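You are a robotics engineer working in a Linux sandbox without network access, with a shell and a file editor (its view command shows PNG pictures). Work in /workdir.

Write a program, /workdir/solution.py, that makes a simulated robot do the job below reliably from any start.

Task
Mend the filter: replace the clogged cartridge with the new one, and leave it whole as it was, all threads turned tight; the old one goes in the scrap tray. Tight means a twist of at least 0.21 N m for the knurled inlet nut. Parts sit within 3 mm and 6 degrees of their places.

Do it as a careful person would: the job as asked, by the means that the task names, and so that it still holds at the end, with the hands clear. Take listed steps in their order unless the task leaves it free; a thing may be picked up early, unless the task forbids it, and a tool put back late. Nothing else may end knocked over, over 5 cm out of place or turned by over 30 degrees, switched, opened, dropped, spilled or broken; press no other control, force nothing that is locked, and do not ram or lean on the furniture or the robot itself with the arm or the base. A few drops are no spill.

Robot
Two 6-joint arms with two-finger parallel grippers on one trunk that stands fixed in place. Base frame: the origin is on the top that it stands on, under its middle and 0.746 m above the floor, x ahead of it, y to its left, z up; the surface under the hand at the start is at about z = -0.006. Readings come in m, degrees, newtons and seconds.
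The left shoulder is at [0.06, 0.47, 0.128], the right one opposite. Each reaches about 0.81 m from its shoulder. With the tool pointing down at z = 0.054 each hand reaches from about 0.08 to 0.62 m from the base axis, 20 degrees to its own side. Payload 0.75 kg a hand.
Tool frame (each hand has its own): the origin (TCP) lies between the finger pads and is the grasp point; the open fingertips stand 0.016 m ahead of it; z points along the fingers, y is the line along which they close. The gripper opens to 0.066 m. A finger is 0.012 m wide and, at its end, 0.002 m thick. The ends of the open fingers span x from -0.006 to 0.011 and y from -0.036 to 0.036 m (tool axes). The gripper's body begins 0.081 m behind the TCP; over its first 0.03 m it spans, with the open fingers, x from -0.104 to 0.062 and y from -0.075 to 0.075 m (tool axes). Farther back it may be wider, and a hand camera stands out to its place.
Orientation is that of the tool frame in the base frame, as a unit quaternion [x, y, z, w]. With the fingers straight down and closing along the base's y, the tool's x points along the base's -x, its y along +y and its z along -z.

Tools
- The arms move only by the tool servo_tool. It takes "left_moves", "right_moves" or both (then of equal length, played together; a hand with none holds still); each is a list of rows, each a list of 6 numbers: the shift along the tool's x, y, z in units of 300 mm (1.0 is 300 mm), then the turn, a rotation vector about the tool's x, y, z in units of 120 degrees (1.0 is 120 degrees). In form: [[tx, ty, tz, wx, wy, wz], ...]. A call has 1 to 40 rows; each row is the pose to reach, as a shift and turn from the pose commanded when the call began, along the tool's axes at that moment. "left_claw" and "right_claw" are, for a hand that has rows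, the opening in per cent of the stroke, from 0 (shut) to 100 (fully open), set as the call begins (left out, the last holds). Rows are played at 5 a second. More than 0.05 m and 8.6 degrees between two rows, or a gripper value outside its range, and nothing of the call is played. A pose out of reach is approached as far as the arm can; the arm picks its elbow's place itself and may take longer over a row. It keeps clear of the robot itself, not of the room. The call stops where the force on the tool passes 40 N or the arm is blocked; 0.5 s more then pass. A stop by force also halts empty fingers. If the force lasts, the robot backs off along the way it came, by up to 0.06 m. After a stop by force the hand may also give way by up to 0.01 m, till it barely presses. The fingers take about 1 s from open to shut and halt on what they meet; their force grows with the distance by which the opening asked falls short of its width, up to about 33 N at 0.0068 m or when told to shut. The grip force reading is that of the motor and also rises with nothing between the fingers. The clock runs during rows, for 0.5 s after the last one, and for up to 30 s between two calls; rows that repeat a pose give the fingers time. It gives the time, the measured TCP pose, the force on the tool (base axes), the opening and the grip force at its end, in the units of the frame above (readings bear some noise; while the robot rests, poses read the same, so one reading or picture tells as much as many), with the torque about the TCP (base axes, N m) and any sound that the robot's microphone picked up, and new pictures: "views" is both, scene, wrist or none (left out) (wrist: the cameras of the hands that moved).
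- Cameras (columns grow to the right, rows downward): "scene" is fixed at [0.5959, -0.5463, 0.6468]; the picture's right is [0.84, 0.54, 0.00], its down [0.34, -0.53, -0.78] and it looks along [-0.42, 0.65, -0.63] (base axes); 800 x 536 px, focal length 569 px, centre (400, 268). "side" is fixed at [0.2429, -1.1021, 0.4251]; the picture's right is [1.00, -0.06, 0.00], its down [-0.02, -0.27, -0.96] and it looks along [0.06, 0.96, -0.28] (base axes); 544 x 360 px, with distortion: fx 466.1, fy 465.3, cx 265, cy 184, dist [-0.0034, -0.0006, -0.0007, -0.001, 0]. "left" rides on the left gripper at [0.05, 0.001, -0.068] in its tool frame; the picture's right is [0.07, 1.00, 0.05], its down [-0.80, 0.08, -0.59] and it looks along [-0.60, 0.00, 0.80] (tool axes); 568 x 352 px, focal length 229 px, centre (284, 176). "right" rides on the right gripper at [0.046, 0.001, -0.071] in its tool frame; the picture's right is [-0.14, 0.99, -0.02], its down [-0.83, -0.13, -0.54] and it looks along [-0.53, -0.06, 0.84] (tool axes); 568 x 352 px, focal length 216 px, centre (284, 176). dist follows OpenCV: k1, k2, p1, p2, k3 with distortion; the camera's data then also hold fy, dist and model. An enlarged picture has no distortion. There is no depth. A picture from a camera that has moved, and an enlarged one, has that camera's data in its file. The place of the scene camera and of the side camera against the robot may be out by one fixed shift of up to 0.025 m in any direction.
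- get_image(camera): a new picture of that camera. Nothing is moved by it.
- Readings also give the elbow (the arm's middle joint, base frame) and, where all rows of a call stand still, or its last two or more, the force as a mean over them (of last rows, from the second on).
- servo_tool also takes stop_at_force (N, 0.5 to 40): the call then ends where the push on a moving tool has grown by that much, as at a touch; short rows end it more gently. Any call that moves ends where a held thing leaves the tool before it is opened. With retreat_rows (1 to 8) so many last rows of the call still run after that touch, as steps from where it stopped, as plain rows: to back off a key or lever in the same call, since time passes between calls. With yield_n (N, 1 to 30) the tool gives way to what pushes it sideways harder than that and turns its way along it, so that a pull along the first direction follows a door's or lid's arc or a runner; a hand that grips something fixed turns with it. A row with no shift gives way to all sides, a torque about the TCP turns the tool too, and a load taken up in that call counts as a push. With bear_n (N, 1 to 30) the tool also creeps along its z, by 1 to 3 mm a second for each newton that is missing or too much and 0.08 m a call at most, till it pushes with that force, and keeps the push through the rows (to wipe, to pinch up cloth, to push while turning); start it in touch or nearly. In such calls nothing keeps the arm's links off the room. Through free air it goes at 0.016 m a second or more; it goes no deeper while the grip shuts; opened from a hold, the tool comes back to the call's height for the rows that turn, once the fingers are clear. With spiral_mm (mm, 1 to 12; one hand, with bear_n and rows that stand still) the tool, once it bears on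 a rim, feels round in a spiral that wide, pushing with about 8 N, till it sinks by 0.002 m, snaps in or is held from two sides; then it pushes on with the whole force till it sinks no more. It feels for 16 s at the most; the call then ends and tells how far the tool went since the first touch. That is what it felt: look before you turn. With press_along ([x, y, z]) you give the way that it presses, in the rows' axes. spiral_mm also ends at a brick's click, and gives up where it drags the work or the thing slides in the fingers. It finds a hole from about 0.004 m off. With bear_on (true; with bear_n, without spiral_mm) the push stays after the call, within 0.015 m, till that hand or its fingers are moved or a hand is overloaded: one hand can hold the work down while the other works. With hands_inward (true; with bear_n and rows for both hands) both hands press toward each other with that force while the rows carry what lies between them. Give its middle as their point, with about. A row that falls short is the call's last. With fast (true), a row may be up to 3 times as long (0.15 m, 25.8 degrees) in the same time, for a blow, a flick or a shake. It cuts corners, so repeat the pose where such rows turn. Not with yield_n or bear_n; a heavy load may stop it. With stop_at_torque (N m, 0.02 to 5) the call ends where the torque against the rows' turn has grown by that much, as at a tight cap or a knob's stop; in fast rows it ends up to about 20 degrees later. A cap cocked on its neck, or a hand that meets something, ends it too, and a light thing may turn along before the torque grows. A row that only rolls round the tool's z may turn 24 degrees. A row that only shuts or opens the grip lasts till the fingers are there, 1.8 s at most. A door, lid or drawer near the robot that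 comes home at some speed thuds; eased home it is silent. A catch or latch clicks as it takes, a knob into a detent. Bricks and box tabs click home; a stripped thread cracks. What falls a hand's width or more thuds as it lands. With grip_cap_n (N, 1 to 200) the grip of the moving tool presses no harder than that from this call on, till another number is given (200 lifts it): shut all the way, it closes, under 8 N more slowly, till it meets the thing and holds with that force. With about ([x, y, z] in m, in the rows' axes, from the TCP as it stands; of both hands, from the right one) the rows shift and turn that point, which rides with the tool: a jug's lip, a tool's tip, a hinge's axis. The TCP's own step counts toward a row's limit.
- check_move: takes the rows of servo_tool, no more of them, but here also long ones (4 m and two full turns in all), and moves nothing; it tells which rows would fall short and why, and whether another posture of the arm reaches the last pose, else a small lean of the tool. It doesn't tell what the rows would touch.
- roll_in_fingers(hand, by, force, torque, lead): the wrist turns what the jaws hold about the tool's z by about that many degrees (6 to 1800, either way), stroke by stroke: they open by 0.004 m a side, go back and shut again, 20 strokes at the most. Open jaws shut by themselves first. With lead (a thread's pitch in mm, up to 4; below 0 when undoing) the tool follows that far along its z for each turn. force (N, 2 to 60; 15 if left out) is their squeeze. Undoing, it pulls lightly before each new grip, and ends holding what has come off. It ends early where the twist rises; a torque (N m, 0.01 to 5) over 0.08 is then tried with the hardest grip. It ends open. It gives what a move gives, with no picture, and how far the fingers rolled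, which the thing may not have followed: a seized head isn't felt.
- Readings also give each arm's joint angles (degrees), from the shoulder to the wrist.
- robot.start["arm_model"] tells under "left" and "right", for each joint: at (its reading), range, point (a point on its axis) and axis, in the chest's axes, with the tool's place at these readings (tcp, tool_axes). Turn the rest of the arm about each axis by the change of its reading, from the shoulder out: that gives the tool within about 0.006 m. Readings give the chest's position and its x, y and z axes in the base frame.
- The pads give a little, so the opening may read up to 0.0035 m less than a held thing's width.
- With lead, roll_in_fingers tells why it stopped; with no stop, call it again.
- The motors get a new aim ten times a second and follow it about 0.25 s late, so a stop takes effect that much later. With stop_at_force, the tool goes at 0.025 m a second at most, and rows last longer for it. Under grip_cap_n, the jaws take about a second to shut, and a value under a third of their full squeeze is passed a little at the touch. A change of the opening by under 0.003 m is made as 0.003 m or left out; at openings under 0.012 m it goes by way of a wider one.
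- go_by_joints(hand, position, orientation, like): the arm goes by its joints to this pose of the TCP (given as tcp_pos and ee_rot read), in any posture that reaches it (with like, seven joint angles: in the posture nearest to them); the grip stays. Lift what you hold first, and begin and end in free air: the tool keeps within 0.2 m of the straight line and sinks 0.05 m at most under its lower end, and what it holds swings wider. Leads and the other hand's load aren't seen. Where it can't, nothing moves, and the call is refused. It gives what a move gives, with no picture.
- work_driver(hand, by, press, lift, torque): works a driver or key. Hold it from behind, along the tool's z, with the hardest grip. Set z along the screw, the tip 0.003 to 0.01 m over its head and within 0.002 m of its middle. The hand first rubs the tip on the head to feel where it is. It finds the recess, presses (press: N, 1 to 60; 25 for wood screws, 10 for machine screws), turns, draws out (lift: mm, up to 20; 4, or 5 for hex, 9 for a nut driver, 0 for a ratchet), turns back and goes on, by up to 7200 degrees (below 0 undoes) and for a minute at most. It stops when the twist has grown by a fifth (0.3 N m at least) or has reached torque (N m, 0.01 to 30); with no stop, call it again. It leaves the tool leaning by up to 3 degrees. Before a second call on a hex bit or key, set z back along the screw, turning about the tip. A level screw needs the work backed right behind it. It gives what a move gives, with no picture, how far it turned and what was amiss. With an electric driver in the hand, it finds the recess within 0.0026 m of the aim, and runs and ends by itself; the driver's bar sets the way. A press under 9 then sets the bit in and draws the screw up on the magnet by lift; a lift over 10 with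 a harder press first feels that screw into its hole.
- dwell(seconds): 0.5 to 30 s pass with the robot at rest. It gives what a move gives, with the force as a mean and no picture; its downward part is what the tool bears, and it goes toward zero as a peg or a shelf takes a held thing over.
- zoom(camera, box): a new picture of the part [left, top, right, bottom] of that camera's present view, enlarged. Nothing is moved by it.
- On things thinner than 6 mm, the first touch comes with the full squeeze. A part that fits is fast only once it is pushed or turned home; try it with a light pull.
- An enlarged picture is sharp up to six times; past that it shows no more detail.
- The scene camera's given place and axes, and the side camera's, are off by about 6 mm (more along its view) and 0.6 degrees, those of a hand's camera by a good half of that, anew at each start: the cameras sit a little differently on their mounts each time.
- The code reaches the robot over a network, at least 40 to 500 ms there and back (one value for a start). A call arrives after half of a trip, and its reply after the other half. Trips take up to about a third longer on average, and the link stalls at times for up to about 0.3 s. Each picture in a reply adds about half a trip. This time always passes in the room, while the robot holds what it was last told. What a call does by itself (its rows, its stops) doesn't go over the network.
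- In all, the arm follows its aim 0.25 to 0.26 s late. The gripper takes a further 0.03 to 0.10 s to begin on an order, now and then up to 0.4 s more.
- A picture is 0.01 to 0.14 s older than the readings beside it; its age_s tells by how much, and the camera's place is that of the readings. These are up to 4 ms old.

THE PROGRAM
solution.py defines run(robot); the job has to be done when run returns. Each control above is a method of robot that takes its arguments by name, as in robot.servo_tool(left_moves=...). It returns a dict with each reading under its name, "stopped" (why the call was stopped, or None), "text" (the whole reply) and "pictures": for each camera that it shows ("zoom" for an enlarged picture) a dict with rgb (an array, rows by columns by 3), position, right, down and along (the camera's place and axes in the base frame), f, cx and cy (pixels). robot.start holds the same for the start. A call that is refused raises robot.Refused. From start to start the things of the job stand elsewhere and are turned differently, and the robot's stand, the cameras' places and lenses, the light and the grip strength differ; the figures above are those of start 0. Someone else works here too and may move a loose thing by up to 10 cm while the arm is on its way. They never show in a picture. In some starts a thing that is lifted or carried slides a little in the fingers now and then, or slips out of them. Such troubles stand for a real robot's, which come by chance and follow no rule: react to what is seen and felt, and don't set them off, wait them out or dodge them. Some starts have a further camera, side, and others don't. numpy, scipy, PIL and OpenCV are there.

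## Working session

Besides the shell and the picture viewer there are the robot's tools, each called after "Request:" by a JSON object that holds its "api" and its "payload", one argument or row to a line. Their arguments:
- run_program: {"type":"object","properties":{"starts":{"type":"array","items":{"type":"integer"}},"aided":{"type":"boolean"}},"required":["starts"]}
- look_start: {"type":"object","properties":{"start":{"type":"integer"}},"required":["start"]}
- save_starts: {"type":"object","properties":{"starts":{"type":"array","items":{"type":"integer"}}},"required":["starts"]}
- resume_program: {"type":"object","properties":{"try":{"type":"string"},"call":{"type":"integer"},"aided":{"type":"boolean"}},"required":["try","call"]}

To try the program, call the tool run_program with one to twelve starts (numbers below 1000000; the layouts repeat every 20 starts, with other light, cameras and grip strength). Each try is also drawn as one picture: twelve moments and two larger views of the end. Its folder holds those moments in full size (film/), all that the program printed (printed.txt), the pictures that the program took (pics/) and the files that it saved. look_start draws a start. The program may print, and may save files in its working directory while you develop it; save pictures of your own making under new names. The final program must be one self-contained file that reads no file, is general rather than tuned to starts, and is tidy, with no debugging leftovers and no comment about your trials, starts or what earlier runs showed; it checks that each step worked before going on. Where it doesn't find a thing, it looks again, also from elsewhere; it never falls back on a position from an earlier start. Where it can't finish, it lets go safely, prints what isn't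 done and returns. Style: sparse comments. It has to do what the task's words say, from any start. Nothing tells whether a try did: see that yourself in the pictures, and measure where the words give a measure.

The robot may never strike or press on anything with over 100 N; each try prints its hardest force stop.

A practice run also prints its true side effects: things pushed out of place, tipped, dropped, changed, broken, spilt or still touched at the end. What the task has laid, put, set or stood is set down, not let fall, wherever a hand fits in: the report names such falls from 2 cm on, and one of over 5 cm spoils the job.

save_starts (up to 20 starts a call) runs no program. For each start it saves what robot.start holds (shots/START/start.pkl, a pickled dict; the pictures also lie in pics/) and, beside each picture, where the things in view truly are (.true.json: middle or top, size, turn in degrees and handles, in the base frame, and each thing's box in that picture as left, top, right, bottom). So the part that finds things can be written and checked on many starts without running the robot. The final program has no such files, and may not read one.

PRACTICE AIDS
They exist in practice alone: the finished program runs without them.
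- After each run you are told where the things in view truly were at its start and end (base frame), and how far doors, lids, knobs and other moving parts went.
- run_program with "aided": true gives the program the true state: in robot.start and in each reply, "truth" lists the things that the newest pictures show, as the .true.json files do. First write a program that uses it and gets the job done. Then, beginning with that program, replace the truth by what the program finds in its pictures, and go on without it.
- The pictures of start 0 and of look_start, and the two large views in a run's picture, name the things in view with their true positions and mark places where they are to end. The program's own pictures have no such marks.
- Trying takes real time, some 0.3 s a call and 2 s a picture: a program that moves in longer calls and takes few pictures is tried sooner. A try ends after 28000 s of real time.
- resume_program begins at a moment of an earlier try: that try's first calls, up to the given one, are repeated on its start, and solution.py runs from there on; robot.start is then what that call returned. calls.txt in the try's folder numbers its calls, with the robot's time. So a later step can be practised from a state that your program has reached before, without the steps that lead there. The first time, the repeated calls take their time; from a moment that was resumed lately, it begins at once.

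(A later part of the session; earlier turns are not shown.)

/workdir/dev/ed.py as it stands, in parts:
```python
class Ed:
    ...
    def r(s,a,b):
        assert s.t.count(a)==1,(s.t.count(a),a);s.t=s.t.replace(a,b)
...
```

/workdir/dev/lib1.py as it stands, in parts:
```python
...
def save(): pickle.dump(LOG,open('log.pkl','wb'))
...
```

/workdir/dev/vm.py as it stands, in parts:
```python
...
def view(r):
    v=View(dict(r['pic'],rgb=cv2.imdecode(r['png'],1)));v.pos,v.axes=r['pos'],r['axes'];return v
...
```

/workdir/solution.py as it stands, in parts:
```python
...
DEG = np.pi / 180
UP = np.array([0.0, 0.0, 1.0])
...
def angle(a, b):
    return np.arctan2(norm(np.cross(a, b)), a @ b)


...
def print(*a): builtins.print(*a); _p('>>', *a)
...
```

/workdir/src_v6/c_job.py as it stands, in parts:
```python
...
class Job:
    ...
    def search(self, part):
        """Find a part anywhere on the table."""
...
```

```bash
cd /workdir && cat src/a_vision.py src/b_arm.py
```

```text
"""Replace the clogged cartridge of a shower filter and screw the filter shut again."""
import copy
from collections import namedtuple
from itertools import chain, islice, product

import cv2
import numpy as np
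from scipy.optimize import least_squares
from scipy.spatial.transform import Rotation

MM = 1e-3
DEG = np.pi / 180
UP = np.array([0.0, 0.0, 1.0])
FLAT = np.array([1.0, 1.0, 0.0])
DOWN = np.diag([-1.0, 1.0, -1.0])
norm = np.linalg.norm


class Failure(Exception):
    """The job cannot go on."""


class Retry(Exception):
    """A step went amiss and may be tried again after another look."""


def unit(v):
    return v / (norm(v, axis=-1, keepdims=True) + 1e-12)


def rot(vector):
    return Rotation.from_rotvec(vector).as_matrix()


def rotvec(matrix):
    return Rotation.from_matrix(matrix).as_rotvec()


def across(v):
    """Two unit vectors square to v and to each other."""
    a = unit(np.cross(v, np.eye(3)[np.argmin(np.abs(v))]))
    return np.array([a, np.cross(unit(v), a)])


def gap(a, b):
    return norm((np.asarray(a) - b)[..., :2], axis=-1)


def square(half, step):
    g = np.arange(-round(half / step), round(half / step) + 1) * step
    return np.stack(np.meshgrid(g, g, [0.0]), -1)[:, :, 0]


def circle(centre, radius, axis):
    a = np.linspace(0, 2 * np.pi, 24, endpoint=False)
    return centre + radius * np.c_[np.cos(a), np.sin(a)] @ across(axis)


def angle(a, b):
    return np.arctan2(norm(np.cross(a, b)), a @ b)


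def turn_onto(a, b):
    """The shortest rotation vector that takes direction a to b."""
    return unit(np.cross(a, b) + 1e-9 * across(a)[0]) * angle(a, b)


def excess(value, limit, scale):
    return (np.maximum(value - limit, 0) / scale) ** 2


def cheapest(options):
    """Of (cost, choice) pairs, the choice that costs least."""
    return min(options, key=lambda option: option[0], default=(0, None))[1]


def inset(mask):
    """How many cells deep each cell lies within a mask."""
    return cv2.distanceTransform(np.uint8(mask), cv2.DIST_L2, 5)


# ---------------------------------------------------------------- seeing

Fit = namedtuple("Fit", "score top axis")
STAGES = ((0.04, 0.08), (0.02, 0.12), (0.009, 0.25))  # blur per radius, knee


def best_of(fits):
    return max(fits, key=lambda fit: fit.score)


class Shape:
    """A turned part in mm below the middle of its top: solids (r, from, to), marks and metals (r, depth)."""

    def __init__(self, solids, marks, scale=1.0, brass=(), steel=()):
        self.solids = np.array(solids, float) * MM * scale
        self.metals = np.array([*brass, *steel]) * MM * scale, [1] * len(brass) + [-1] * len(steel)
        ends = [(r, d) for r, *depths in solids for d in depths]
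        self.rings = np.array(ends + marks, float) * MM * scale
        self.radius = self.solids[:, 0].max()
        self.height = self.solids[:, 2].max()

    def middle(self, top, axis):
        return top - self.height / 2 * axis

    def hang(self, axis):
        """How far the lowest point lies under the middle of the top."""
        return (self.rings @ [gap(axis, 0), axis[2]]).max()

    def rest(self, axis):
        """From the spot under the part's middle on which it rests to its top."""
        return self.height / 2 * axis * FLAT + self.hang(axis) * UP

    def outline(self, eye, axis, count):
        """Points and tangents of the edges that show from eye, taken from the top's middle."""
        frame = np.vstack([across(axis), axis])
        eye = frame @ eye
        facing = np.arctan2(eye[1], eye[0])
        points, tangents = [], []
        for r, depth in self.rings:
            a = np.linspace(0, 2 * np.pi, int(count * np.sqrt(r / self.radius)), endpoint=False)
            points.append(np.c_[r * np.cos(a), r * np.sin(a), 0 * a - depth])
            tangents.append(np.c_[-np.sin(a), np.cos(a), 0 * a])
        for r, start, end in self.solids:
            if norm(eye[:2]) > 1.2 * r:
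                seen = (end - start) * norm(unit(eye)[:2])
                z = np.linspace(start, end, int(count * seen / self.radius / 6) + 3)[1:-1]
                for a in facing + np.array([-1, 1]) * np.arccos(r / norm(eye[:2])):
                    points.append([r * np.cos(a), r * np.sin(a), 0] - z[:, None] * UP)
                    tangents.append(np.tile(UP, (len(z), 1)))
        points, tangents = np.vstack(points), np.vstack(tangents)
        shows = self.shows(points, eye, UP)
        return points[shows] @ frame, tangents[shows] @ frame

    def shows(self, points, eye, axis):
        sight = points + np.geomspace(0.5 * MM, 0.12, 28)[:, None, None] * unit(eye - points)
        depth = -sight @ axis
        off_axis = np.sqrt(np.abs((sight * sight).sum(-1) - depth ** 2))
        shows = np.ones(len(points), bool)
        for r, start, end in self.solids:
            inside = (depth > start + 1.1 * MM) & (depth < end - 1.1 * MM)
            shows &= ~(inside & (off_axis < r - 0.02 * MM)).any(0)
        return shows


def shapes(scale):
    nut = [(9.85, 0.4, 13), (15.8, 13.3, 26)], [(6.2, 0), (5.8, 26)]
    return {
        "nut": Shape(*nut, scale, [(8, 0), (9.85, 3), (9.85, 8)], [(15.8, 16), (15.8, 23), (9, 26), (13, 26)]),
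        "cartridge": Shape([(21.5, 0, 23)], [(6.3, 1), (6.3, 22)], scale),
        "shell": Shape([(27.5, 2, 81)], [(25.4, 0), (6, 0), (27.5, 69.2), (27.5, 73.2), (24.6, 81)], scale),
        "filter": Shape(nut[0] + [(27.5, 28, 107)], nut[1] + [(25.4, 26), (27.5, 96), (27.5, 100)], scale),
    }


class View:
    """A picture and the place that it was taken from."""

    def __init__(self, picture):
        self.picture = picture
        self.log = np.log(np.asarray(picture["rgb"], np.float32) + 12)
        self.f = picture["f"]
        self.centre = np.array([picture["cx"], picture["cy"]]) - 0.5
        self.pos = np.array(picture["position"], float)
        axes = np.stack([picture["right"], picture["down"], picture["along"]], 1)
        self.axes = Rotation.from_matrix(axes).as_matrix()
        self.fields = {}
        self.mask = np.float32(1)

    def pixel(self, points):
        local = (points - self.pos).astype(np.float32) @ self.axes.astype(np.float32)
        return local[..., :2] * (self.f / np.maximum(local[..., 2:], MM)) + self.centre.astype(np.float32)

    def sample(self, image, points, outside=0.0):
        """Values of image at a 2-D array of points in the room."""
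        return cv2.remap(image, self.pixel(points).astype(np.float32), None, cv2.INTER_LINEAR,
                         borderValue=(outside,) * 3)

    def edges(self, sigma, knee):
        """Edge directions as doubled angles, their strength saturating at the knee."""
        sigma = 1.3 ** round(np.log(max(sigma, 1.0)) / np.log(1.3))
        if (sigma, knee) not in self.fields:
            image = cv2.GaussianBlur(2 * self.log - self.log.mean(2, keepdims=True), (0, 0), sigma)
            gx, gy = (cv2.Sobel(image, cv2.CV_32F, i, 1 - i, scale=0.31 * sigma) for i in (1, 0))
            xx, xy, yy = (gx * gx).mean(2), (gx * gy).mean(2), (gy * gy).mean(2)
            size = np.sqrt(xx + yy)[..., None] + 1e-6
            self.fields[sigma, knee] = self.mask * np.dstack([yy - xx, -2 * xy]) / (size * (size + knee))
        return self.fields[sigma, knee]

    def support(self, outlines, tangents, blur, knee):
        """How well each point of many like outlines lies on an edge (-1 to 1), and the points' weights."""
        mean = outlines.mean(0)
        strokes = self.pixel(mean + MM * tangents) - self.pixel(mean - MM * tangents)
        tx, ty = unit(strokes).T
        depth = max((mean.mean(0) - self.pos) @ self.axes[:, 2], 0.04)
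        found = self.sample(self.edges(blur * self.f / depth, knee), outlines)
        return found[..., 0] * (tx * tx - ty * ty) + found[..., 1] * (2 * tx * ty), norm(strokes, axis=1) + 1e-6

    def match(self, outlines, tangents, blur, knee=0.08):
        support, weights = self.support(outlines, tangents, blur, knee)
        return support @ weights / weights.sum()

    def coverage(self, shape, fit):
        """How much of an outline shows, and of its worse half: chance likenesses show on one or two sides only."""
        points, tangents = shape.outline(self.pos - fit.top, fit.axis, 72)
        (support,), weights = self.support((fit.top + points)[None], tangents, 0.4 * MM, 0.08)
        pixels = self.pixel(fit.top + points)
        sector = (np.arctan2(*(pixels - (pixels.max(0) + pixels.min(0)) / 2).T) // (np.pi / 4)).astype(int) % 8
        sectors = np.bincount(sector, support, 8) / np.maximum(np.bincount(sector, None, 8), 1)
        return support.clip(0) @ weights / weights.sum(), np.sort(sectors)[:4].mean()

    def since(self, earlier):
        """This picture with only those edges that are new since an earlier one from the same place."""
        change = cv2.GaussianBlur(self.log - earlier.log, (0, 0), 1.5)
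        changed = np.abs(change - np.median(change, (0, 1))).max(2) > 0.12
        view = copy.copy(self)
        view.fields, view.mask = {}, cv2.dilate(np.float32(changed), np.ones((9, 9)))[..., None]
        return view

    def scan(self, shape, tiles, axis=UP, count=1):
        """The best places for a part's top within level tiles 40 mm wide."""
        grid = square(20 * MM, 2 * MM).reshape(-1, 3)
        found = []
        for tile in tiles.reshape(-1, 3):
            if self.mask.ndim and not self.sample(self.mask, shape.middle(tile, axis) + grid[None]).any():
                continue
            points, tangents = shape.outline(self.pos - tile, axis, 28)
            scores = self.match((tile + grid)[:, None] + points, tangents, 1.2 * MM)
            found.append((scores.max(), tile + grid[scores.argmax()]))
        best = []
        for score, top in sorted(found, key=lambda f: -f[0]):
            if len(best) < count and all(gap(top, other) > shape.radius for _, other in best):
                best.append((score, top))
        return best

    def refine(self, shape, top, axis, hinges, stages):
        random = np.random.default_rng(0)
        hinges = np.reshape(hinges, (-1, 3))
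        for share, knee in stages:
            blur, ray = share * shape.radius, top - self.pos
            shifts = np.vstack([across(ray), 0.5 * ray / shape.radius])
            points, tangents = shape.outline(-ray, axis, 72)
            mean = np.zeros(3 + len(hinges))
            spread = np.eye(len(mean)) * (1.6 * blur) ** 2
            for _ in range(6):
                trial = random.multivariate_normal(mean, spread, 200)
                turns = rot(trial[:, 3:] @ hinges / shape.radius)
                outlines = (top + trial[:, :3] @ shifts)[:, None] + points @ turns.transpose(0, 2, 1)
                strayed = (trial[:, 2:] ** 2).sum(1) / (20 * blur) ** 2
                best = trial[np.argsort(strayed - self.match(outlines, tangents, blur, knee))[:24]]
                spread = (best - mean).T @ (best - mean) / len(best)
                mean = best.mean(0)
            top, axis = top + mean[:3] @ shifts, rot(mean[3:] @ hinges / shape.radius) @ axis
        points, tangents = shape.outline(self.pos - top, axis, 72)
        return Fit(self.match((top + points)[None], tangents, 0.4 * MM)[0], top, axis)

    def fit(self, shape, top, axis=UP, hinges=()):
        """Refine a part's place, and its tilt about the hinges."""
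        return best_of(self.refine(shape, top, axis, hinges, STAGES[first:]) for first in (0, 1))

    def locate(self, shape, near, within, axis=UP, hinges=()):
        tiles = near + square(within - 20 * MM, 40 * MM)
        starts = [top for _, top in self.scan(shape, tiles, axis, 2)]
        return best_of(self.fit(shape, top, axis, hinges) for top in starts + [near])

    def recognise(self, shape, foot, axes):
        """The pose of a part that rests about here; the first of the axes is the likeliest."""
        likely, *others = (Fit(*self.scan(shape, foot + shape.rest(axis), axis)[0], axis) for axis in axes)
        starts = [likely] + self.ranked(shape, others)[:8]
        return self.ranked(shape, [self.fit(shape, top, axis, across(axis)) for _, top, axis in starts])[0]

    def ranked(self, shape, fits):
        return sorted(fits, key=lambda fit: -fit.score - 0.3 * self.metals(shape, fit))

    def colours(self, centre, radius, axis=UP):
        """Log colours round a circle."""
        return self.sample(self.log, circle(centre, radius, axis)[None], np.nan)[0]

    def yellowness(self, points):
        red, green, blue = self.sample(self.log, points[None])[0].T
        return np.clip(np.minimum(red - blue - 0.46, green - blue - 0.15) / 0.15, -1, 1)

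    def metals(self, shape, fit):
        """How well brass and steel show where they should (-1 to 1)."""
        agreement = [0.0]
        for (r, depth), sign in zip(*shape.metals):
            ring = circle(-depth * fit.axis, r, fit.axis)
            agreement += list(sign * self.yellowness(fit.top + ring)[shape.shows(ring, self.pos - fit.top, fit.axis)])
        return np.mean(agreement)

    def cartridge_colour(self, shape, top, axis):
        toward = unit(self.pos - top)
        if abs(toward @ axis) > 0.3:
            face = top if toward @ axis > 0 else top - shape.height * axis
            own = self.colours(face, 0.7 * shape.radius, axis)
        else:
            own = self.colours(top - shape.height / 2 * axis, 0.4 * shape.height, toward)
        red, green, blue = np.nanmedian(own, 0)
        if red - green < -0.25:
            return "mineral"
        if red - blue > 0.4:
            return "clogged"
        return "carbon" if green - np.percentile(self.log[::4, ::4, 1], 80) < -0.45 else "new"

    def redness(self):
        return self.log[..., 0] - self.log[..., 1]

    def plain(self, grid, step):
        """Which points of a level grid lie in wide patches that look bare."""
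        surface = self.sample(cv2.GaussianBlur(self.log, (0, 0), 1.2), grid)
        slope = np.hypot(*np.gradient(surface, axis=(0, 1))).max(2)
        lit = surface.mean(2) > np.percentile(self.log.mean(2), 70) - 0.6
        cores = inset((slope < 0.05) & lit) * step > 0.028
        return inset(~cores) * step < 0.028


class Camera:
    def __init__(self, robot, name, arm=None):
        self.robot, self.name, self.arm = robot, name, arm
        self.shift = np.zeros(3)
        self.whole = self.first = None

    def develop(self, picture):
        view = View(picture)
        view.camera = self
        view.pos = view.pos + self.shift
        if self.arm:
            tcp, axes = self.arm.pose(self.arm.read)
            view.joints, view.mount = self.arm.read, ((view.pos - tcp) @ axes, axes.T @ view.axes)
            self.arm.place_view(view)
        return view

    def look(self):
        self.whole = self.develop(self.robot.get_image(camera=self.name)["pictures"][self.name])
        return self.whole

    def zoom(self, centre, radius):
        """An enlarged picture of a ball of the room."""
        frame = copy.copy(self.whole or self.look())
        if self.arm:
            frame.joints = self.arm.read
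            self.arm.place_view(frame)
        rim = frame.pixel(circle(centre, radius, centre - frame.pos))
        size = np.array(frame.log.shape[1::-1])
        low = np.clip(rim.min(0), 0, size - 40)
        box = [int(v) for v in np.r_[low, np.clip(rim.max(0), low + 40, size)]]
        return self.develop(self.robot.zoom(camera=self.name, box=box)["pictures"]["zoom"])


# ---------------------------------------------------------------- moving

STROKE = 0.066
TIP = 0.016
# How far each joint's command must lead its goal against weight and against friction.
SAG = np.array([0, 0, -0.5, 0, 0, 0]) * DEG
FRICTION = np.array([0.11, 0.05, 0.38, 0.09, 0.16, 0.11]) * DEG
SAG_PER_REACH = np.array([0, -2.6, 0, 0, 0, 0]) * DEG
FRICTION_PER_REACH = np.array([0, 1.5, 0, 0, 0, 0]) * DEG
# Likely size of the errors in the six joint readings and in the hand camera's place and aim.
DOUBT = np.r_[0.01, 0.015, 0.015, 0.06, 0.06, 0.06, [3 * MM] * 3, [0.006] * 3]
FLANGE = rot([0, np.pi / 2, 0])


class Arm:
    """Joints: waist, shoulder, elbow, forearm roll, wrist pitch, tool roll; all zero when stretched ahead."""

    def __init__(self, robot, side):
        self.robot, self.side = robot, side
        model = robot.start["arm_model"][side]
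        points = np.array(model["point"] + [model["tcp"]])[[1, 3, 5, 7]]
        self.shoulder = points[0] + robot.start["chest position"]
        self.links = norm(np.diff(points, axis=0), axis=1)
        self.camera = Camera(robot, side, self)
        self.errors = np.zeros(12)
        self.calibrated = self.parked = False
        self.held = None
        self.note(robot.start)
        self.rebase()

    def pose(self, q):
        q = np.asarray(q)
        upper = Rotation.from_euler("ZY", q[..., :2])
        fore = upper * Rotation.from_rotvec(q[..., 2:3] * [0, 1, 0])
        hand = fore * Rotation.from_euler("XYX", q[..., 3:])
        tcp = sum(link.apply([length, 0, 0]) for link, length in zip((upper, fore, hand), self.links))
        return self.shoulder + tcp, hand.as_matrix() @ FLANGE

    def wrist(self, tcp, axes):
        return tcp - self.links[2] * axes[..., 2] - self.shoulder

    def joints(self, tcp, axes):
        w, (upper, fore, _) = self.wrist(tcp, axes), self.links
        waist = np.arctan2(w[..., 1], w[..., 0])
        elbow = np.arccos(np.clip(((w * w).sum(-1) - upper ** 2 - fore ** 2) / (2 * upper * fore), -1, 0.98))
        lift = np.arctan2(w[..., 2], gap(w, 0)) + np.arctan2(fore * np.sin(elbow), upper + fore * np.cos(elbow))
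        forearm = Rotation.from_euler("ZY", np.stack([waist, elbow - lift], -1))
        rest = (forearm.inv() * Rotation.from_matrix(axes @ FLANGE.T)).as_euler("XYX")
        return np.concatenate([np.stack([waist, -lift, elbow], -1), rest], -1)

    def strain(self, tcp, axes):
        """Zero for a pose well within reach and clear of the trunk; over about 10 for one that cannot be taken."""
        q, wrist = self.joints(tcp, axes) / DEG, self.wrist(tcp, axes)
        forearm = self.shoulder + np.multiply.outer(np.linspace(0.7, 1, 7), wrist)
        off_trunk = np.hypot(forearm[..., 0].clip(0), forearm[..., 1]).min(0)
        return (excess(norm(wrist, axis=-1), 0.578, 6 * MM) + excess(q[..., 2], 140, 3)
                + excess(abs(q[..., 3]), 80, 10) + excess(abs(q[..., 4] - 70), 45, 2)
                + excess(abs(q[..., 5]), 155, 4) + excess(-off_trunk, -0.06, 7 * MM))

    def reading(self, name):
        return self.reply[f"{self.side}_{name}"]

    def note(self, reply):
        self.reply = reply
        self.read = self.joints(np.array(self.reading("tcp_pos")),
                                Rotation.from_quat(self.reading("ee_rot")).as_matrix())
        self.q = self.read + self.errors[:6]
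        self.tcp, self.axes = self.pose(self.q)
        self.width = self.reading("gripper_width")

    def aim(self, read):
        """The command that brings the joints to these readings, given the way each is turning."""
        reach = self.links[:2] @ np.cos(np.cumsum(read[1:3]))
        return self.pose(read + self.sag + reach * SAG_PER_REACH + self.way * (FRICTION + reach * FRICTION_PER_REACH))

    def rebase(self):
        """After a stop the command lies wherever the tool got to."""
        self.sag, self.way = SAG.copy(), np.zeros(6)
        self.command = self.aim(self.read)

    def place_view(self, view):
        tcp, axes = self.pose(view.joints + self.errors[:6])
        view.pos = tcp + axes @ (view.mount[0] + self.errors[6:9])
        view.axes = axes @ view.mount[1] @ rot(self.errors[9:])

    def send(self, poses, claw=None, **options):
        """Play commanded poses; tells whether they were cut short."""
        if claw is not None:
            options[f"{self.side}_claw"] = float(np.clip(100 * claw / STROKE, 0, 100))
        cut = False
        while poses and not cut:
            (origin, frame), batch, poses = self.command, poses[:40], poses[40:]
            rows = [np.r_[(p - origin) @ frame / 0.3, rotvec(frame.T @ a) / (120 * DEG)].tolist() for p, a in batch]
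            self.note(self.robot.servo_tool(**{f"{self.side}_moves": rows}, **options))
            self.command = batch[-1]
            cut = bool(self.reply["stopped"]) or "out of reach" in self.reply["text"]
        if cut:
            self.rebase()
        if self.held and ("left the tool" in self.reply["text"] or self.width < 0.012):
            part, self.held = self.held, None
            part.top, part.lost = self.tcp, True
            raise Retry(f"the {part} slipped out of the fingers")
        return cut

    def follow(self, path, free=True, **options):
        """Go through true joint angles, leading each joint; free moves refine the sag."""
        poses, turned = [self.command], self.q
        for q in path:
            moving = abs(q - turned) > 0.04 * DEG
            self.way = np.where(moving, np.sign(q - turned), self.way)
            turned = np.where(moving, q, turned)
            (p0, a0), (p1, a1) = poses[-1], self.aim(q - self.errors[:6])
            turn = rotvec(a0.T @ a1)
            rows = int(max(norm(p1 - p0) / 0.048, norm(turn) / (8.3 * DEG))) + 1
            poses += [(p0 + t * (p1 - p0), a0 @ rot(t * turn)) for t in np.linspace(0, 1, rows + 1)[1:]]
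        cut = self.send(poses[1:] + poses[-1:], **options)
        if free and not cut:
            self.sag += 0.25 * np.clip(path[-1] - self.q, -DEG, DEG)
        return cut

    def line(self, tcp, axes=None, step=0.02, **options):
        turn = np.zeros(3) if axes is None else rotvec(self.axes.T @ axes)
        rows = int(max(norm(tcp - self.tcp) / step, norm(turn) / (6 * DEG))) + 1
        t = np.linspace(0, 1, rows + 1)[1:, None]
        return self.follow(self.joints(self.tcp + t * (tcp - self.tcp), self.axes @ rot(t * turn)), **options)

    def feel(self, tcp, axes=None, force=7, share=1.0):
        """Go down to tcp by stages so short that the soft joints limit the push; tells if something was met."""
        stage = share * np.clip(0.045 * gap(tcp, self.shoulder) ** 2, 3 * MM, 10 * MM)
        for z in np.linspace(self.tcp[2], tcp[2], int(abs(tcp[2] - self.tcp[2]) / stage) + 2)[1:]:
            cut = self.line(tcp * FLAT + z * UP, axes, 4 * MM, free=False)
            short, push = self.tcp[2] - z, self.reading("contact_force")[2]
            if cut or (short > 2.5 * MM and push > force) or (short > 6 * MM and z == tcp[2]):
                self.relax()
                return True
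        return False

    def relax(self):
        """Stop pushing against whatever holds the tool."""
        self.send([self.aim(self.read)] * 2)

    def settle(self, tcp, axes, tolerance=0.6 * MM):
        """Come down onto a pose in free air by short steps, correcting as it goes."""
        for above in np.array([6, 4, 2.5, 1.2, 0, 0, 0]) * MM:
            self.line(tcp + above * UP, axes)
            if above < 5 * MM and gap(self.tcp, tcp) < tolerance:
                return

    def roll(self, turn, rise=0.0, step=20 * DEG, **options):
        """Turn about the tool's axis; positive is clockwise seen from above."""
        tcp, axes = self.command
        shares = np.linspace(0, 1, int(np.ceil(abs(turn) / step)) + 1)[1:]
        return self.send([(tcp + t * rise * UP, axes @ rot(t * turn * UP)) for t in shares], **options)

    def claw(self, opening):
        for _ in range(3):
            self.send([self.command] * 2, claw=opening)
            if abs(self.width - min(opening, STROKE)) < 3 * MM or (not opening and self.reading("grip_force") > 15):
                return
```

```bash
cd /workdir && python3 - <<'EOF'
import sys
sys.path.insert(0,'dev')
from ed import Ed
with Ed('c_job.py') as e:
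    e.r("""                        part.top, part.axis, part.lost = top, axis, False
                        return True""","""                        part.top, part.axis, part.lost = top, UP if angle(axis, UP) < UPRIGHT else axis, False
                        return True""")
    e.r("""        if angle(fit.axis, UP) < 8 * DEG:
            fit = view.fit(shape, fit.top)""","""        if angle(fit.axis, UP) < UPRIGHT:
            fit = view.fit(shape, fit.top)""")
    e.r("""REACH = 0.615
""","""REACH = 0.615
UPRIGHT = 8 * DEG
""")
EOF
sh build.sh clean
python3 -m pyflakes solution.py 2>&1 | head; awk 'length>120{print FILENAME": "FNR": "length}' solution.py
python3 - <<'EOF'
import ast,re,collections
s=open('/workdir/solution.py').read()
t=ast.parse(s)
names=set()
for n in ast.walk(t):
    if isinstance(n,(ast.FunctionDef,ast.ClassDef)): names.add(n.name)
    if isinstance(n,ast.Name) and isinstance(n.ctx,ast.Store): names.add(n.id)
    if isinstance(n,ast.Attribute) and isinstance(n.ctx,ast.Store): names.add(n.attr)
    if isinstance(n,ast.alias): names.add(n.asname or n.name)
    if isinstance(n,ast.arg): names.add(n.arg)
for n in sorted(names):
    c=len(re.findall(r'\b'+re.escape(n)+r'\b',s))
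    if c<2: print('once',n)
print([l.strip() for l in s.splitlines() if '#' in l])
print([l.strip() for l in s.splitlines() if re.search(r'open\(|truth|pickle|imwrite|start0',l)])
EOF
wc solution.py
```

```text
python3.13: No module named pyflakes
once __str__
once run
['# ---------------------------------------------------------------- seeing', 'STAGES = ((0.04, 0.08), (0.02, 0.12), (0.009, 0.25))  # blur per radius, knee', '# ---------------------------------------------------------------- moving', "# How far each joint's command must lead its goal against weight and against friction.", "# Likely size of the errors in the six joint readings and in the hand camera's place and aim.", '# ---------------------------------------------------------------- the job', '# Heights over the table for a filter of the nominal size.', '# Calibration views: lean away from the shoulder, lean sideways, roll (degrees), distance (m).', "self.grip = None  # top and axis in the tool's frame", 'self.misses = []  # closing directions of the grips that have failed in a row', "self.foot = self.main = self.tray = None  # foot: where the filter's axis meets the table", 'self.inland = np.ones(TABLE.shape[:2])  # how far each cell is from large things, such as the leaflet', '# ---- getting about', '# ---- finding things', '# The knurl spoils the outline of a lying nut, but its brass boss stands out.', '# ---- calibration', '# ---- handling', '# Should it topple, the next grip has to come from the opposite side.', '# ---- the thread', '# ---- the order of work']
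[]
 1436  8686 70391 solution.py
```

Request:
{"api": "run_program", "payload": {
  "starts": [87,88,89,90,91,92,93,94,95,96,97,98]
}}

```text
start 87: the program ran to its end; ended at 793 s after 466 calls; force stops 0; side effects: none; picture: runs/027_start87/film.png
truly, at the start (base frame, m): new cartridge middle [0.234, 0.029, 0.007], turned 160.0 degrees; filter shell middle [0.277, 0.137, 0.08], turned -84.0 degrees; knurled inlet nut middle [0.277, 0.137, 0.136], turned -161.0 degrees; scrap top [0.358, -0.105, -0.001], turned -174.0 degrees; leaflet middle [0.616, 0.074, 0.134], turned -82.0 degrees; scrap tray middle [0.358, -0.105, 0.006], turned -174.0 degrees
truly, at the end (base frame, m): new cartridge middle [0.277, 0.136, 0.08], turned -170.0 degrees; filter shell middle [0.277, 0.136, 0.08], turned -95.0 degrees; knurled inlet nut middle [0.277, 0.137, 0.135], turned -107.0 degrees; clogged cartridge middle [0.36, -0.101, 0.011], turned -135.0 degrees; scrap top [0.358, -0.105, -0.001], turned -174.0 degrees; scrap tray middle [0.358, -0.105, 0.006], turned -174.0 degrees
the carbon cartridge slipped out of the fingers
The filter is mended; the nut took 0.41 N m.

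start 88: the program ran to its end; ended at 871 s after 480 calls; force stops 0; side effects: none; picture: runs/027_start88/film.png
truly, at the start (base frame, m): new cartridge middle [0.284, 0.153, 0.009], turned -74.0 degrees; filter shell middle [0.266, 0.068, 0.079], turned -84.0 degrees; knurled inlet nut middle [0.266, 0.068, 0.136], turned 103.0 degrees; scrap top [0.359, -0.21, -0.001], turned -87.0 degrees; scrap tray middle [0.359, -0.21, 0.006], turned -87.0 degrees; leaflet middle [0.537, -0.031, 0.138], turned -76.0 degrees
truly, at the end (base frame, m): new cartridge middle [0.266, 0.067, 0.079], turned 144.0 degrees; filter shell middle [0.266, 0.068, 0.079], turned -112.0 degrees; knurled inlet nut middle [0.266, 0.068, 0.134], turned -156.0 degrees; clogged cartridge middle [0.365, -0.204, 0.011], turned -143.0 degrees; scrap top [0.36, -0.21, -0.001], turned -87.0 degrees; scrap tray middle [0.36, -0.21, 0.006], turned -87.0 degrees
The filter is mended; the nut took 0.41 N m.

start 89: the program ran to its end; ended at 957 s after 528 calls; force stops 0; side effects: none; picture: runs/027_start89/film.png
truly, at the start (base frame, m): new cartridge middle [0.278, 0.036, 0.002], turned -61.0 degrees; filter shell middle [0.229, 0.122, 0.074], turned -84.0 degrees; knurled inlet nut middle [0.229, 0.122, 0.13], turned 118.0 degrees; scrap top [0.307, -0.149, -0.006], turned -82.0 degrees; scrap tray middle [0.307, -0.149, 0.001], turned -82.0 degrees; leaflet middle [0.565, 0.199, 0.133], turned -83.0 degrees
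truly, at the end (base frame, m): new cartridge middle [0.23, 0.123, 0.074], turned -68.0 degrees; filter shell middle [0.23, 0.122, 0.074], turned -103.0 degrees; knurled inlet nut middle [0.229, 0.122, 0.129], turned -15.0 degrees; clogged cartridge middle [0.31, -0.145, 0.006], turned -142.0 degrees; scrap top [0.307, -0.149, -0.006], turned -82.0 degrees; scrap tray middle [0.307, -0.149, 0.001], turned -82.0 degrees; leaflet middle [0.565, 0.199, 0.133], turned -83.0 degrees
the nut slipped out of the fingers
The filter is mended; the nut took 0.43 N m.

start 90: the program ran to its end; ended at 762 s after 459 calls; force stops 0; side effects: none; picture: runs/027_start90/film.png
truly, at the start (base frame, m): new cartridge middle [0.338, 0.085, 0.005], turned -134.0 degrees; filter shell middle [0.224, 0.122, 0.075], turned -80.0 degrees; knurled inlet nut middle [0.224, 0.122, 0.129], turned -80.0 degrees; scrap top [0.35, -0.14, -0.002], turned -96.0 degrees; scrap tray middle [0.35, -0.14, 0.004], turned -96.0 degrees; leaflet middle [0.544, 0.068, 0.119], turned -91.0 degrees
truly, at the end (base frame, m): new cartridge middle [0.224, 0.123, 0.075], turned -142.0 degrees; filter shell middle [0.224, 0.121, 0.075], turned -106.0 degrees; knurled inlet nut middle [0.224, 0.122, 0.129], turned -51.0 degrees; clogged cartridge middle [0.352, -0.138, 0.009], turned -111.0 degrees; scrap top [0.35, -0.14, -0.002], turned -96.0 degrees; scrap tray middle [0.35, -0.14, 0.004], turned -96.0 degrees
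The filter is mended; the nut took 0.39 N m.

start 91: the program ran to its end; ended at 836 s after 422 calls; force stops 0; side effects: none; picture: runs/027_start91/film.png
truly, at the start (base frame, m): new cartridge middle [0.165, 0.026, 0.002], turned 131.0 degrees; filter shell middle [0.301, 0.073, 0.07], turned -80.0 degrees; knurled inlet nut middle [0.301, 0.073, 0.122], turned -80.0 degrees; scrap top [0.255, -0.107, -0.006], turned 23.0 degrees; scrap tray middle [0.255, -0.107, 0.001], turned 23.0 degrees; leaflet middle [0.508, 0.224, 0.117], turned -71.0 degrees
truly, at the end (base frame, m): mineral cartridge middle [0.301, 0.073, 0.048], turned -80.0 degrees; new cartridge middle [0.301, 0.073, 0.07], turned 140.0 degrees; filter shell middle [0.301, 0.073, 0.07], turned -79.0 degrees; knurled inlet nut middle [0.301, 0.073, 0.122], turned -95.0 degrees; clogged cartridge middle [0.259, -0.112, 0.005], turned -86.0 degrees; scrap top [0.255, -0.107, -0.006], turned 23.0 degrees; leaflet middle [0.508, 0.224, 0.117], turned -71.0 degrees; scrap tray middle [0.255, -0.107, 0.001], turned 23.0 degrees
the nut slipped out of the fingers
The filter is mended; the nut took 0.40 N m.

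start 92: the program ran to its end; ended at 715 s after 408 calls; force stops 0; side effects: none; picture: runs/027_start92/film.png
truly, at the start (base frame, m): new cartridge middle [0.08, -0.072, 0.004], turned -124.0 degrees; filter shell middle [0.269, -0.002, 0.073], turned -95.0 degrees; knurled inlet nut middle [0.269, -0.002, 0.127], turned 104.0 degrees; scrap top [0.317, -0.288, -0.004], turned -86.0 degrees; scrap tray middle [0.317, -0.288, 0.003], turned -86.0 degrees; leaflet middle [0.539, 0.005, 0.133], turned -107.0 degrees
truly, at the end (base frame, m): new cartridge middle [0.27, -0.001, 0.073], turned -154.0 degrees; filter shell middle [0.269, -0.001, 0.073], turned -105.0 degrees; knurled inlet nut middle [0.269, -0.002, 0.126], turned -32.0 degrees; clogged cartridge middle [0.32, -0.285, 0.007], turned -125.0 degrees; scrap top [0.317, -0.288, -0.004], turned -86.0 degrees; scrap tray middle [0.317, -0.288, 0.003], turned -86.0 degrees
The filter is mended; the nut took 0.41 N m.

start 93: the program ran to its end; ended at 1008 s after 537 calls; force stops 0; side effects: none; picture: runs/027_start93/film.png
truly, at the start (base frame, m): new cartridge middle [0.325, 0.113, 0.006], turned -28.0 degrees; filter shell middle [0.237, 0.172, 0.078], turned -76.0 degrees; knurled inlet nut middle [0.237, 0.172, 0.132], turned -76.0 degrees; scrap top [0.383, -0.106, -0.002], turned -75.0 degrees; leaflet middle [0.502, 0.212, 0.117], turned -91.0 degrees; scrap tray middle [0.383, -0.106, 0.005], turned -75.0 degrees
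truly, at the end (base frame, m): new cartridge middle [0.236, 0.171, 0.078], turned -47.0 degrees; filter shell middle [0.237, 0.171, 0.078], turned -56.0 degrees; knurled inlet nut middle [0.237, 0.172, 0.132], turned -69.0 degrees; scrap top [0.383, -0.106, -0.002], turned -75.0 degrees; leaflet middle [0.502, 0.212, 0.117], turned -91.0 degrees; scrap tray middle [0.383, -0.106, 0.005], turned -75.0 degrees
the right camera did not make out the cartridge
The filter is mended; the nut took 0.40 N m.

start 94: the program ran to its end; ended at 909 s after 475 calls; force stops 0; side effects: none; picture: runs/027_start94/film.png
truly, at the start (base frame, m): new cartridge middle [0.211, -0.107, 0.01], turned 78.0 degrees; filter shell middle [0.217, 0.094, 0.078], turned -99.0 degrees; knurled inlet nut middle [0.217, 0.094, 0.132], turned -62.0 degrees; scrap top [0.228, -0.233, 0.002], turned -111.0 degrees; leaflet middle [0.48, 0.014, 0.133], turned -112.0 degrees; scrap tray middle [0.228, -0.233, 0.009], turned -111.0 degrees
truly, at the end (base frame, m): new cartridge middle [0.217, 0.093, 0.078], turned 92.0 degrees; filter shell middle [0.217, 0.093, 0.078], turned -119.0 degrees; knurled inlet nut middle [0.217, 0.094, 0.131], turned -99.0 degrees; clogged cartridge middle [0.226, -0.232, 0.014], turned -108.0 degrees; scrap top [0.228, -0.233, 0.002], turned -111.0 degrees; scrap tray middle [0.228, -0.233, 0.009], turned -111.0 degrees
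the nut slipped out of the fingers
The filter is mended; the nut took 0.42 N m.

start 95: the program ran to its end; ended at 1001 s after 448 calls; force stops 0; side effects: none; picture: runs/027_start95/film.png
truly, at the start (base frame, m): new cartridge middle [0.222, -0.014, 0.01], turned -44.0 degrees; filter shell middle [0.34, 0.011, 0.081], turned -98.0 degrees; knurled inlet nut middle [0.34, 0.011, 0.135], turned -98.0 degrees; scrap top [0.327, -0.22, 0.003], turned -46.0 degrees; scrap tray middle [0.327, -0.22, 0.009], turned -46.0 degrees; leaflet middle [0.628, -0.121, 0.123], turned -80.0 degrees
truly, at the end (base frame, m): new cartridge middle [0.341, 0.011, 0.081], turned -34.0 degrees; filter shell middle [0.341, 0.012, 0.081], turned -28.0 degrees; knurled inlet nut middle [0.34, 0.011, 0.135], turned 12.0 degrees; clogged cartridge middle [0.33, -0.214, 0.014], turned -124.0 degrees; scrap top [0.327, -0.22, 0.003], turned -46.0 degrees; scrap tray middle [0.327, -0.22, 0.009], turned -46.0 degrees
the nut is not where it was
The filter is mended; the nut took 0.39 N m.

start 96: the program ran to its end; ended at 646 s after 372 calls; force stops 0; side effects: none; picture: runs/027_start96/film.png
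truly, at the start (base frame, m): new cartridge middle [0.342, 0.025, 0.011], turned 155.0 degrees; filter shell middle [0.243, 0.009, 0.08], turned -97.0 degrees; knurled inlet nut middle [0.243, 0.009, 0.134], turned 97.0 degrees; scrap top [0.134, -0.119, 0.003], turned -54.0 degrees; scrap tray middle [0.134, -0.119, 0.01], turned -54.0 degrees; leaflet middle [0.51, -0.025, 0.124], turned -90.0 degrees
truly, at the end (base frame, m): mineral cartridge middle [0.243, 0.009, 0.058], turned -96.0 degrees; new cartridge middle [0.243, 0.008, 0.08], turned -140.0 degrees; carbon cartridge middle [0.243, 0.008, 0.103], turned -110.0 degrees; filter shell middle [0.243, 0.009, 0.08], turned -149.0 degrees; knurled inlet nut middle [0.243, 0.009, 0.133], turned -179.0 degrees; clogged cartridge middle [0.135, -0.123, 0.015], turned -106.0 degrees; scrap top [0.134, -0.119, 0.003], turned -54.0 degrees; scrap tray middle [0.134, -0.119, 0.01], turned -54.0 degrees
the shell is not where it was
The filter is mended; the nut took 0.40 N m.

start 97: the program ran to its end; ended at 864 s after 461 calls; force stops 0; side effects: none; picture: runs/027_start97/film.png
truly, at the start (base frame, m): new cartridge middle [0.132, -0.121, 0.012], turned -148.0 degrees; filter shell middle [0.14, 0.081, 0.083], turned -92.0 degrees; knurled inlet nut middle [0.14, 0.081, 0.137], turned -92.0 degrees; scrap top [0.239, -0.058, 0.004], turned 99.0 degrees; leaflet middle [0.474, 0.12, 0.13], turned -94.0 degrees; scrap tray middle [0.239, -0.058, 0.011], turned 99.0 degrees
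truly, at the end (base frame, m): mineral cartridge middle [0.14, 0.081, 0.059], turned -92.0 degrees; new cartridge middle [0.14, 0.08, 0.083], turned -108.0 degrees; filter shell middle [0.14, 0.08, 0.083], turned -93.0 degrees; knurled inlet nut middle [0.14, 0.081, 0.137], turned -102.0 degrees; clogged cartridge middle [0.243, -0.062, 0.016], turned -82.0 degrees; scrap top [0.239, -0.058, 0.004], turned 99.0 degrees; leaflet middle [0.474, 0.12, 0.13], turned -94.0 degrees; scrap tray middle [0.239, -0.058, 0.011], turned 99.0 degrees
The filter is mended; the nut took 0.42 N m.

start 98: the program ran to its end; ended at 799 s after 458 calls; force stops 0; side effects: none; picture: runs/027_start98/film.png
truly, at the start (base frame, m): new cartridge middle [0.352, 0.053, 0.011], turned -94.0 degrees; filter shell middle [0.264, 0.105, 0.082], turned -81.0 degrees; knurled inlet nut middle [0.264, 0.105, 0.136], turned 159.0 degrees; scrap top [0.264, -0.116, 0.003], turned -54.0 degrees; scrap tray middle [0.264, -0.116, 0.01], turned -54.0 degrees; leaflet middle [0.522, 0.25, 0.122], turned -75.0 degrees
truly, at the end (base frame, m): filter shell middle [0.264, 0.104, 0.082], turned -118.0 degrees; knurled inlet nut middle [0.264, 0.105, 0.135], turned -120.0 degrees; clogged cartridge middle [0.264, -0.113, 0.015], turned -129.0 degrees; scrap top [0.264, -0.116, 0.003], turned -54.0 degrees; leaflet middle [0.522, 0.25, 0.122], turned -75.0 degrees; scrap tray middle [0.264, -0.116, 0.01], turned -54.0 degrees
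The filter is mended; the nut took 0.40 N m.
```

View /workdir/runs/027_start93/film.png

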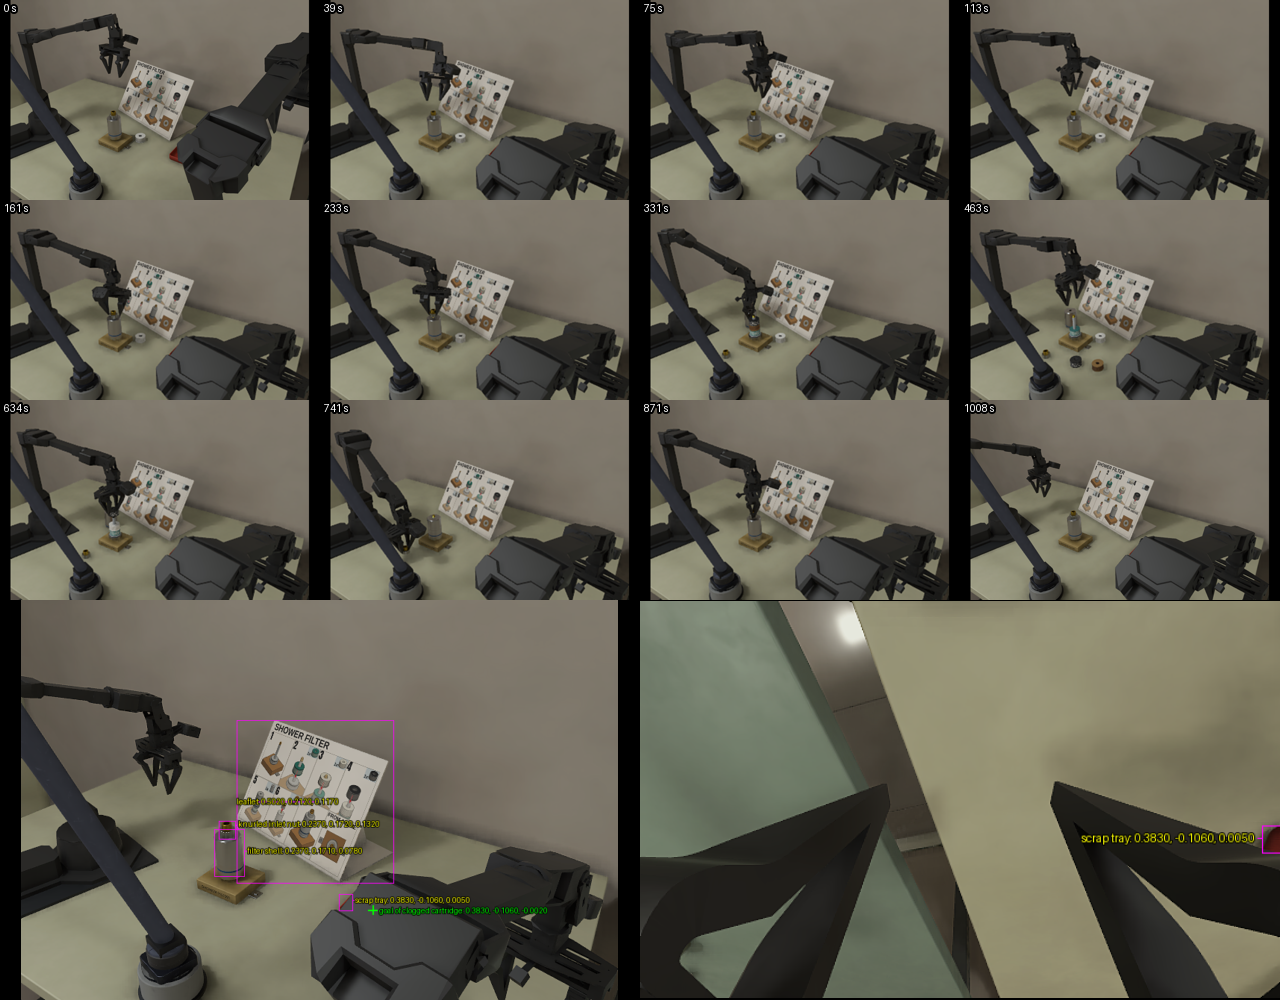

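View /workdir/runs/027_start98/film.png

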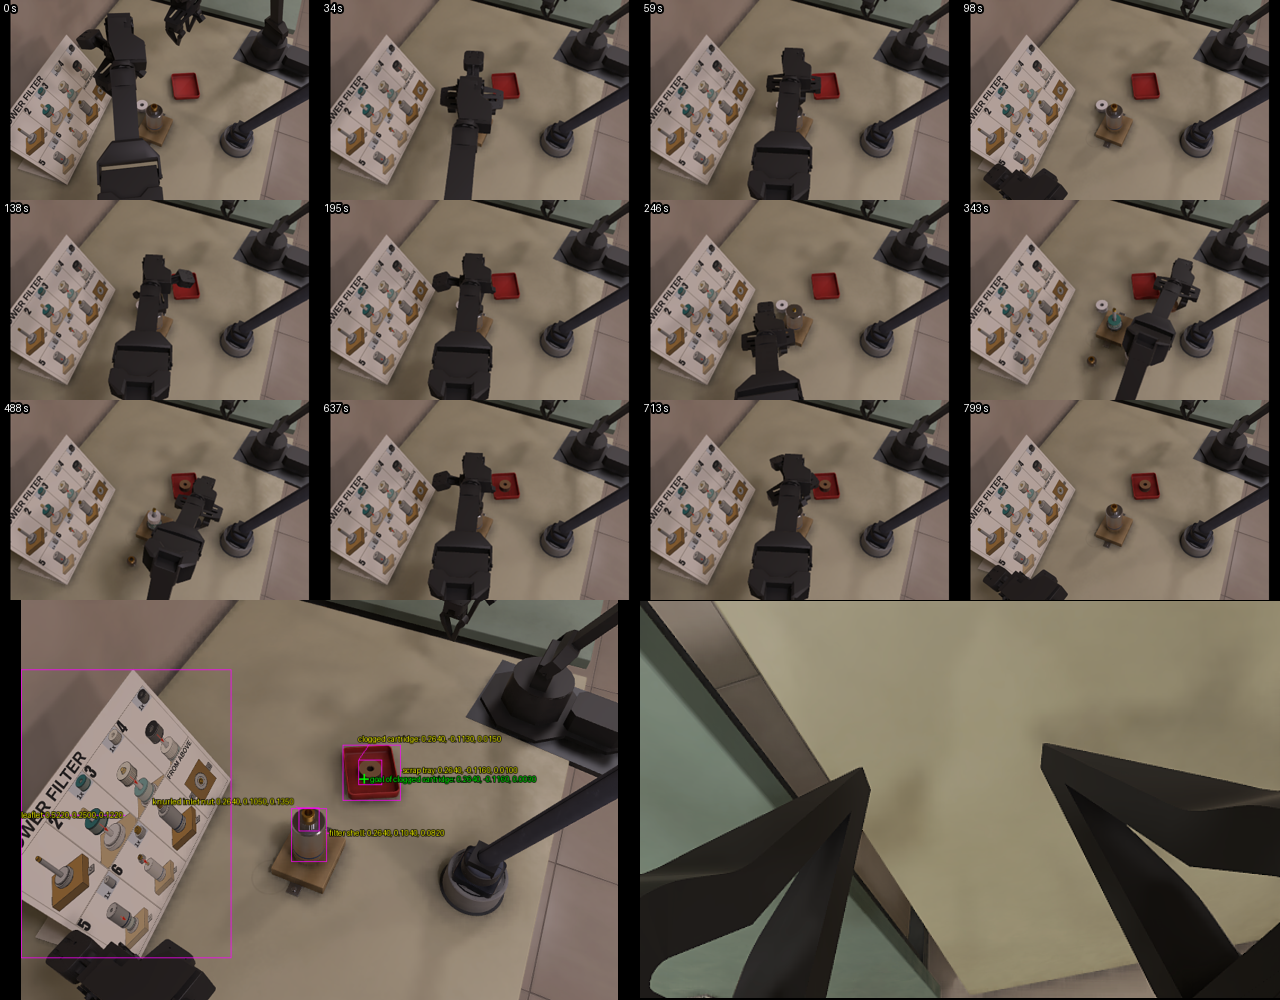

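```bash
cd /workdir && ls runs/027_start93 runs/027_start93/film && ls runs/027_start93/pics | wc -l && cat runs/027_start93/printed.txt
```

```text
runs/027_start93:
calls.txt
film
film.png
pics
printed.txt
solution.py

runs/027_start93/film:
00_0s.png
01_39s.png
02_75s.png
03_113s.png
04_161s.png
05_233s.png
06_331s.png
07_463s.png
08_634s.png
09_741s.png
10_871s.png
11_1008s.png
210
the right camera did not make out the cartridge
The filter is mended; the nut took 0.40 N m.
```

```bash
cd /workdir && ls runs/027_start93/pics | grep png | tr '\n' ' '; grep -n "right" runs/027_start93/calls.txt | grep -i zoom | tail -5
```

```text
000_left.png 000_right.png 000_scene.png 000_side.png 004_scene.png 005_zoom.png 008_left.png 009_zoom.png 011_zoom.png 014_zoom.png 016_zoom.png 019_zoom.png 021_zoom.png 024_zoom.png 026_zoom.png 029_zoom.png 046_left.png 048_left.png 051_left.png 053_left.png 056_left.png 058_left.png 061_left.png 065_zoom.png 066_scene.png 067_side.png 068_zoom.png 069_side.png 070_scene.png 071_zoom.png 072_zoom.png 073_zoom.png 074_zoom.png 075_zoom.png 076_zoom.png 079_zoom.png 080_zoom.png 083_zoom.png 084_zoom.png 087_zoom.png 177_zoom.png 180_zoom.png 191_zoom.png 194_zoom.png 209_zoom.png 211_zoom.png 222_zoom.png 224_zoom.png 226_zoom.png 237_zoom.png 239_zoom.png 249_zoom.png 251_zoom.png 253_zoom.png 264_zoom.png 266_zoom.png 274_zoom.png 278_right.png 279_zoom.png 281_zoom.png 283_zoom.png 285_zoom.png 287_zoom.png 290_zoom.png 292_zoom.png 294_zoom.png 296_zoom.png 302_zoom.png 303_zoom.png 305_zoom.png 306_zoom.png 310_zoom.png 312_zoom.png 314_zoom.png 316_zoom.png 318_zoom.png 320_zoom.png 322_zoom.png 324_zoom.png 327_zoom.png 329_zoom.png 338_zoom.png 340_right.png 342_zoom.png 352_zoom.png 355_zoom.png 364_zoom.png 366_zoom.png 386_zoom.png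 389_zoom.png 391_zoom.png 404_zoom.png 406_zoom.png 425_zoom.png 428_zoom.png 430_zoom.png 449_zoom.png 451_zoom.png 477_zoom.png 480_zoom.png 482_zoom.png 497_zoom.png 499_zoom.png 509_zoom.png 588_zoom.png 
```

View /workdir/runs/027_start98/film/11_799s.png

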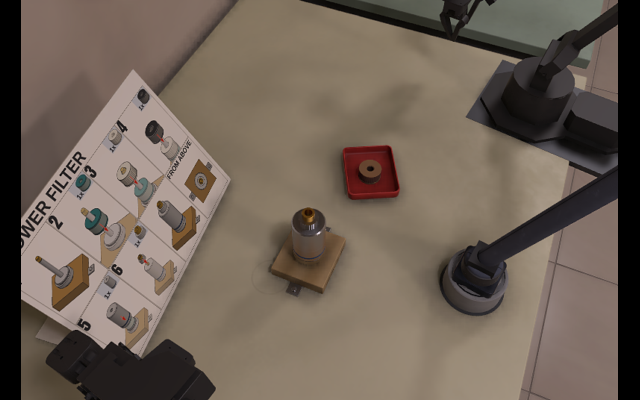

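```bash
cd /workdir && python3 - <<'EOF'
from PIL import Image
import glob
fs=['runs/027_start93/pics/%s.png'%n for n in ('340_right','342_zoom','352_zoom','588_zoom')]
z=sorted(glob.glob('runs/027_start98/pics/*_zoom.png'))
fs+=z[-20:]
W=Image.new('RGB',(1320,880))
for i,f in enumerate(fs):
    im=Image.open(f).convert('RGB'); im.thumbnail((220,220)); W.paste(im,(i%6*220,i//6*220))
W.save('/tmp/check_93_98.png')
EOF
```

```text
(no output)
```

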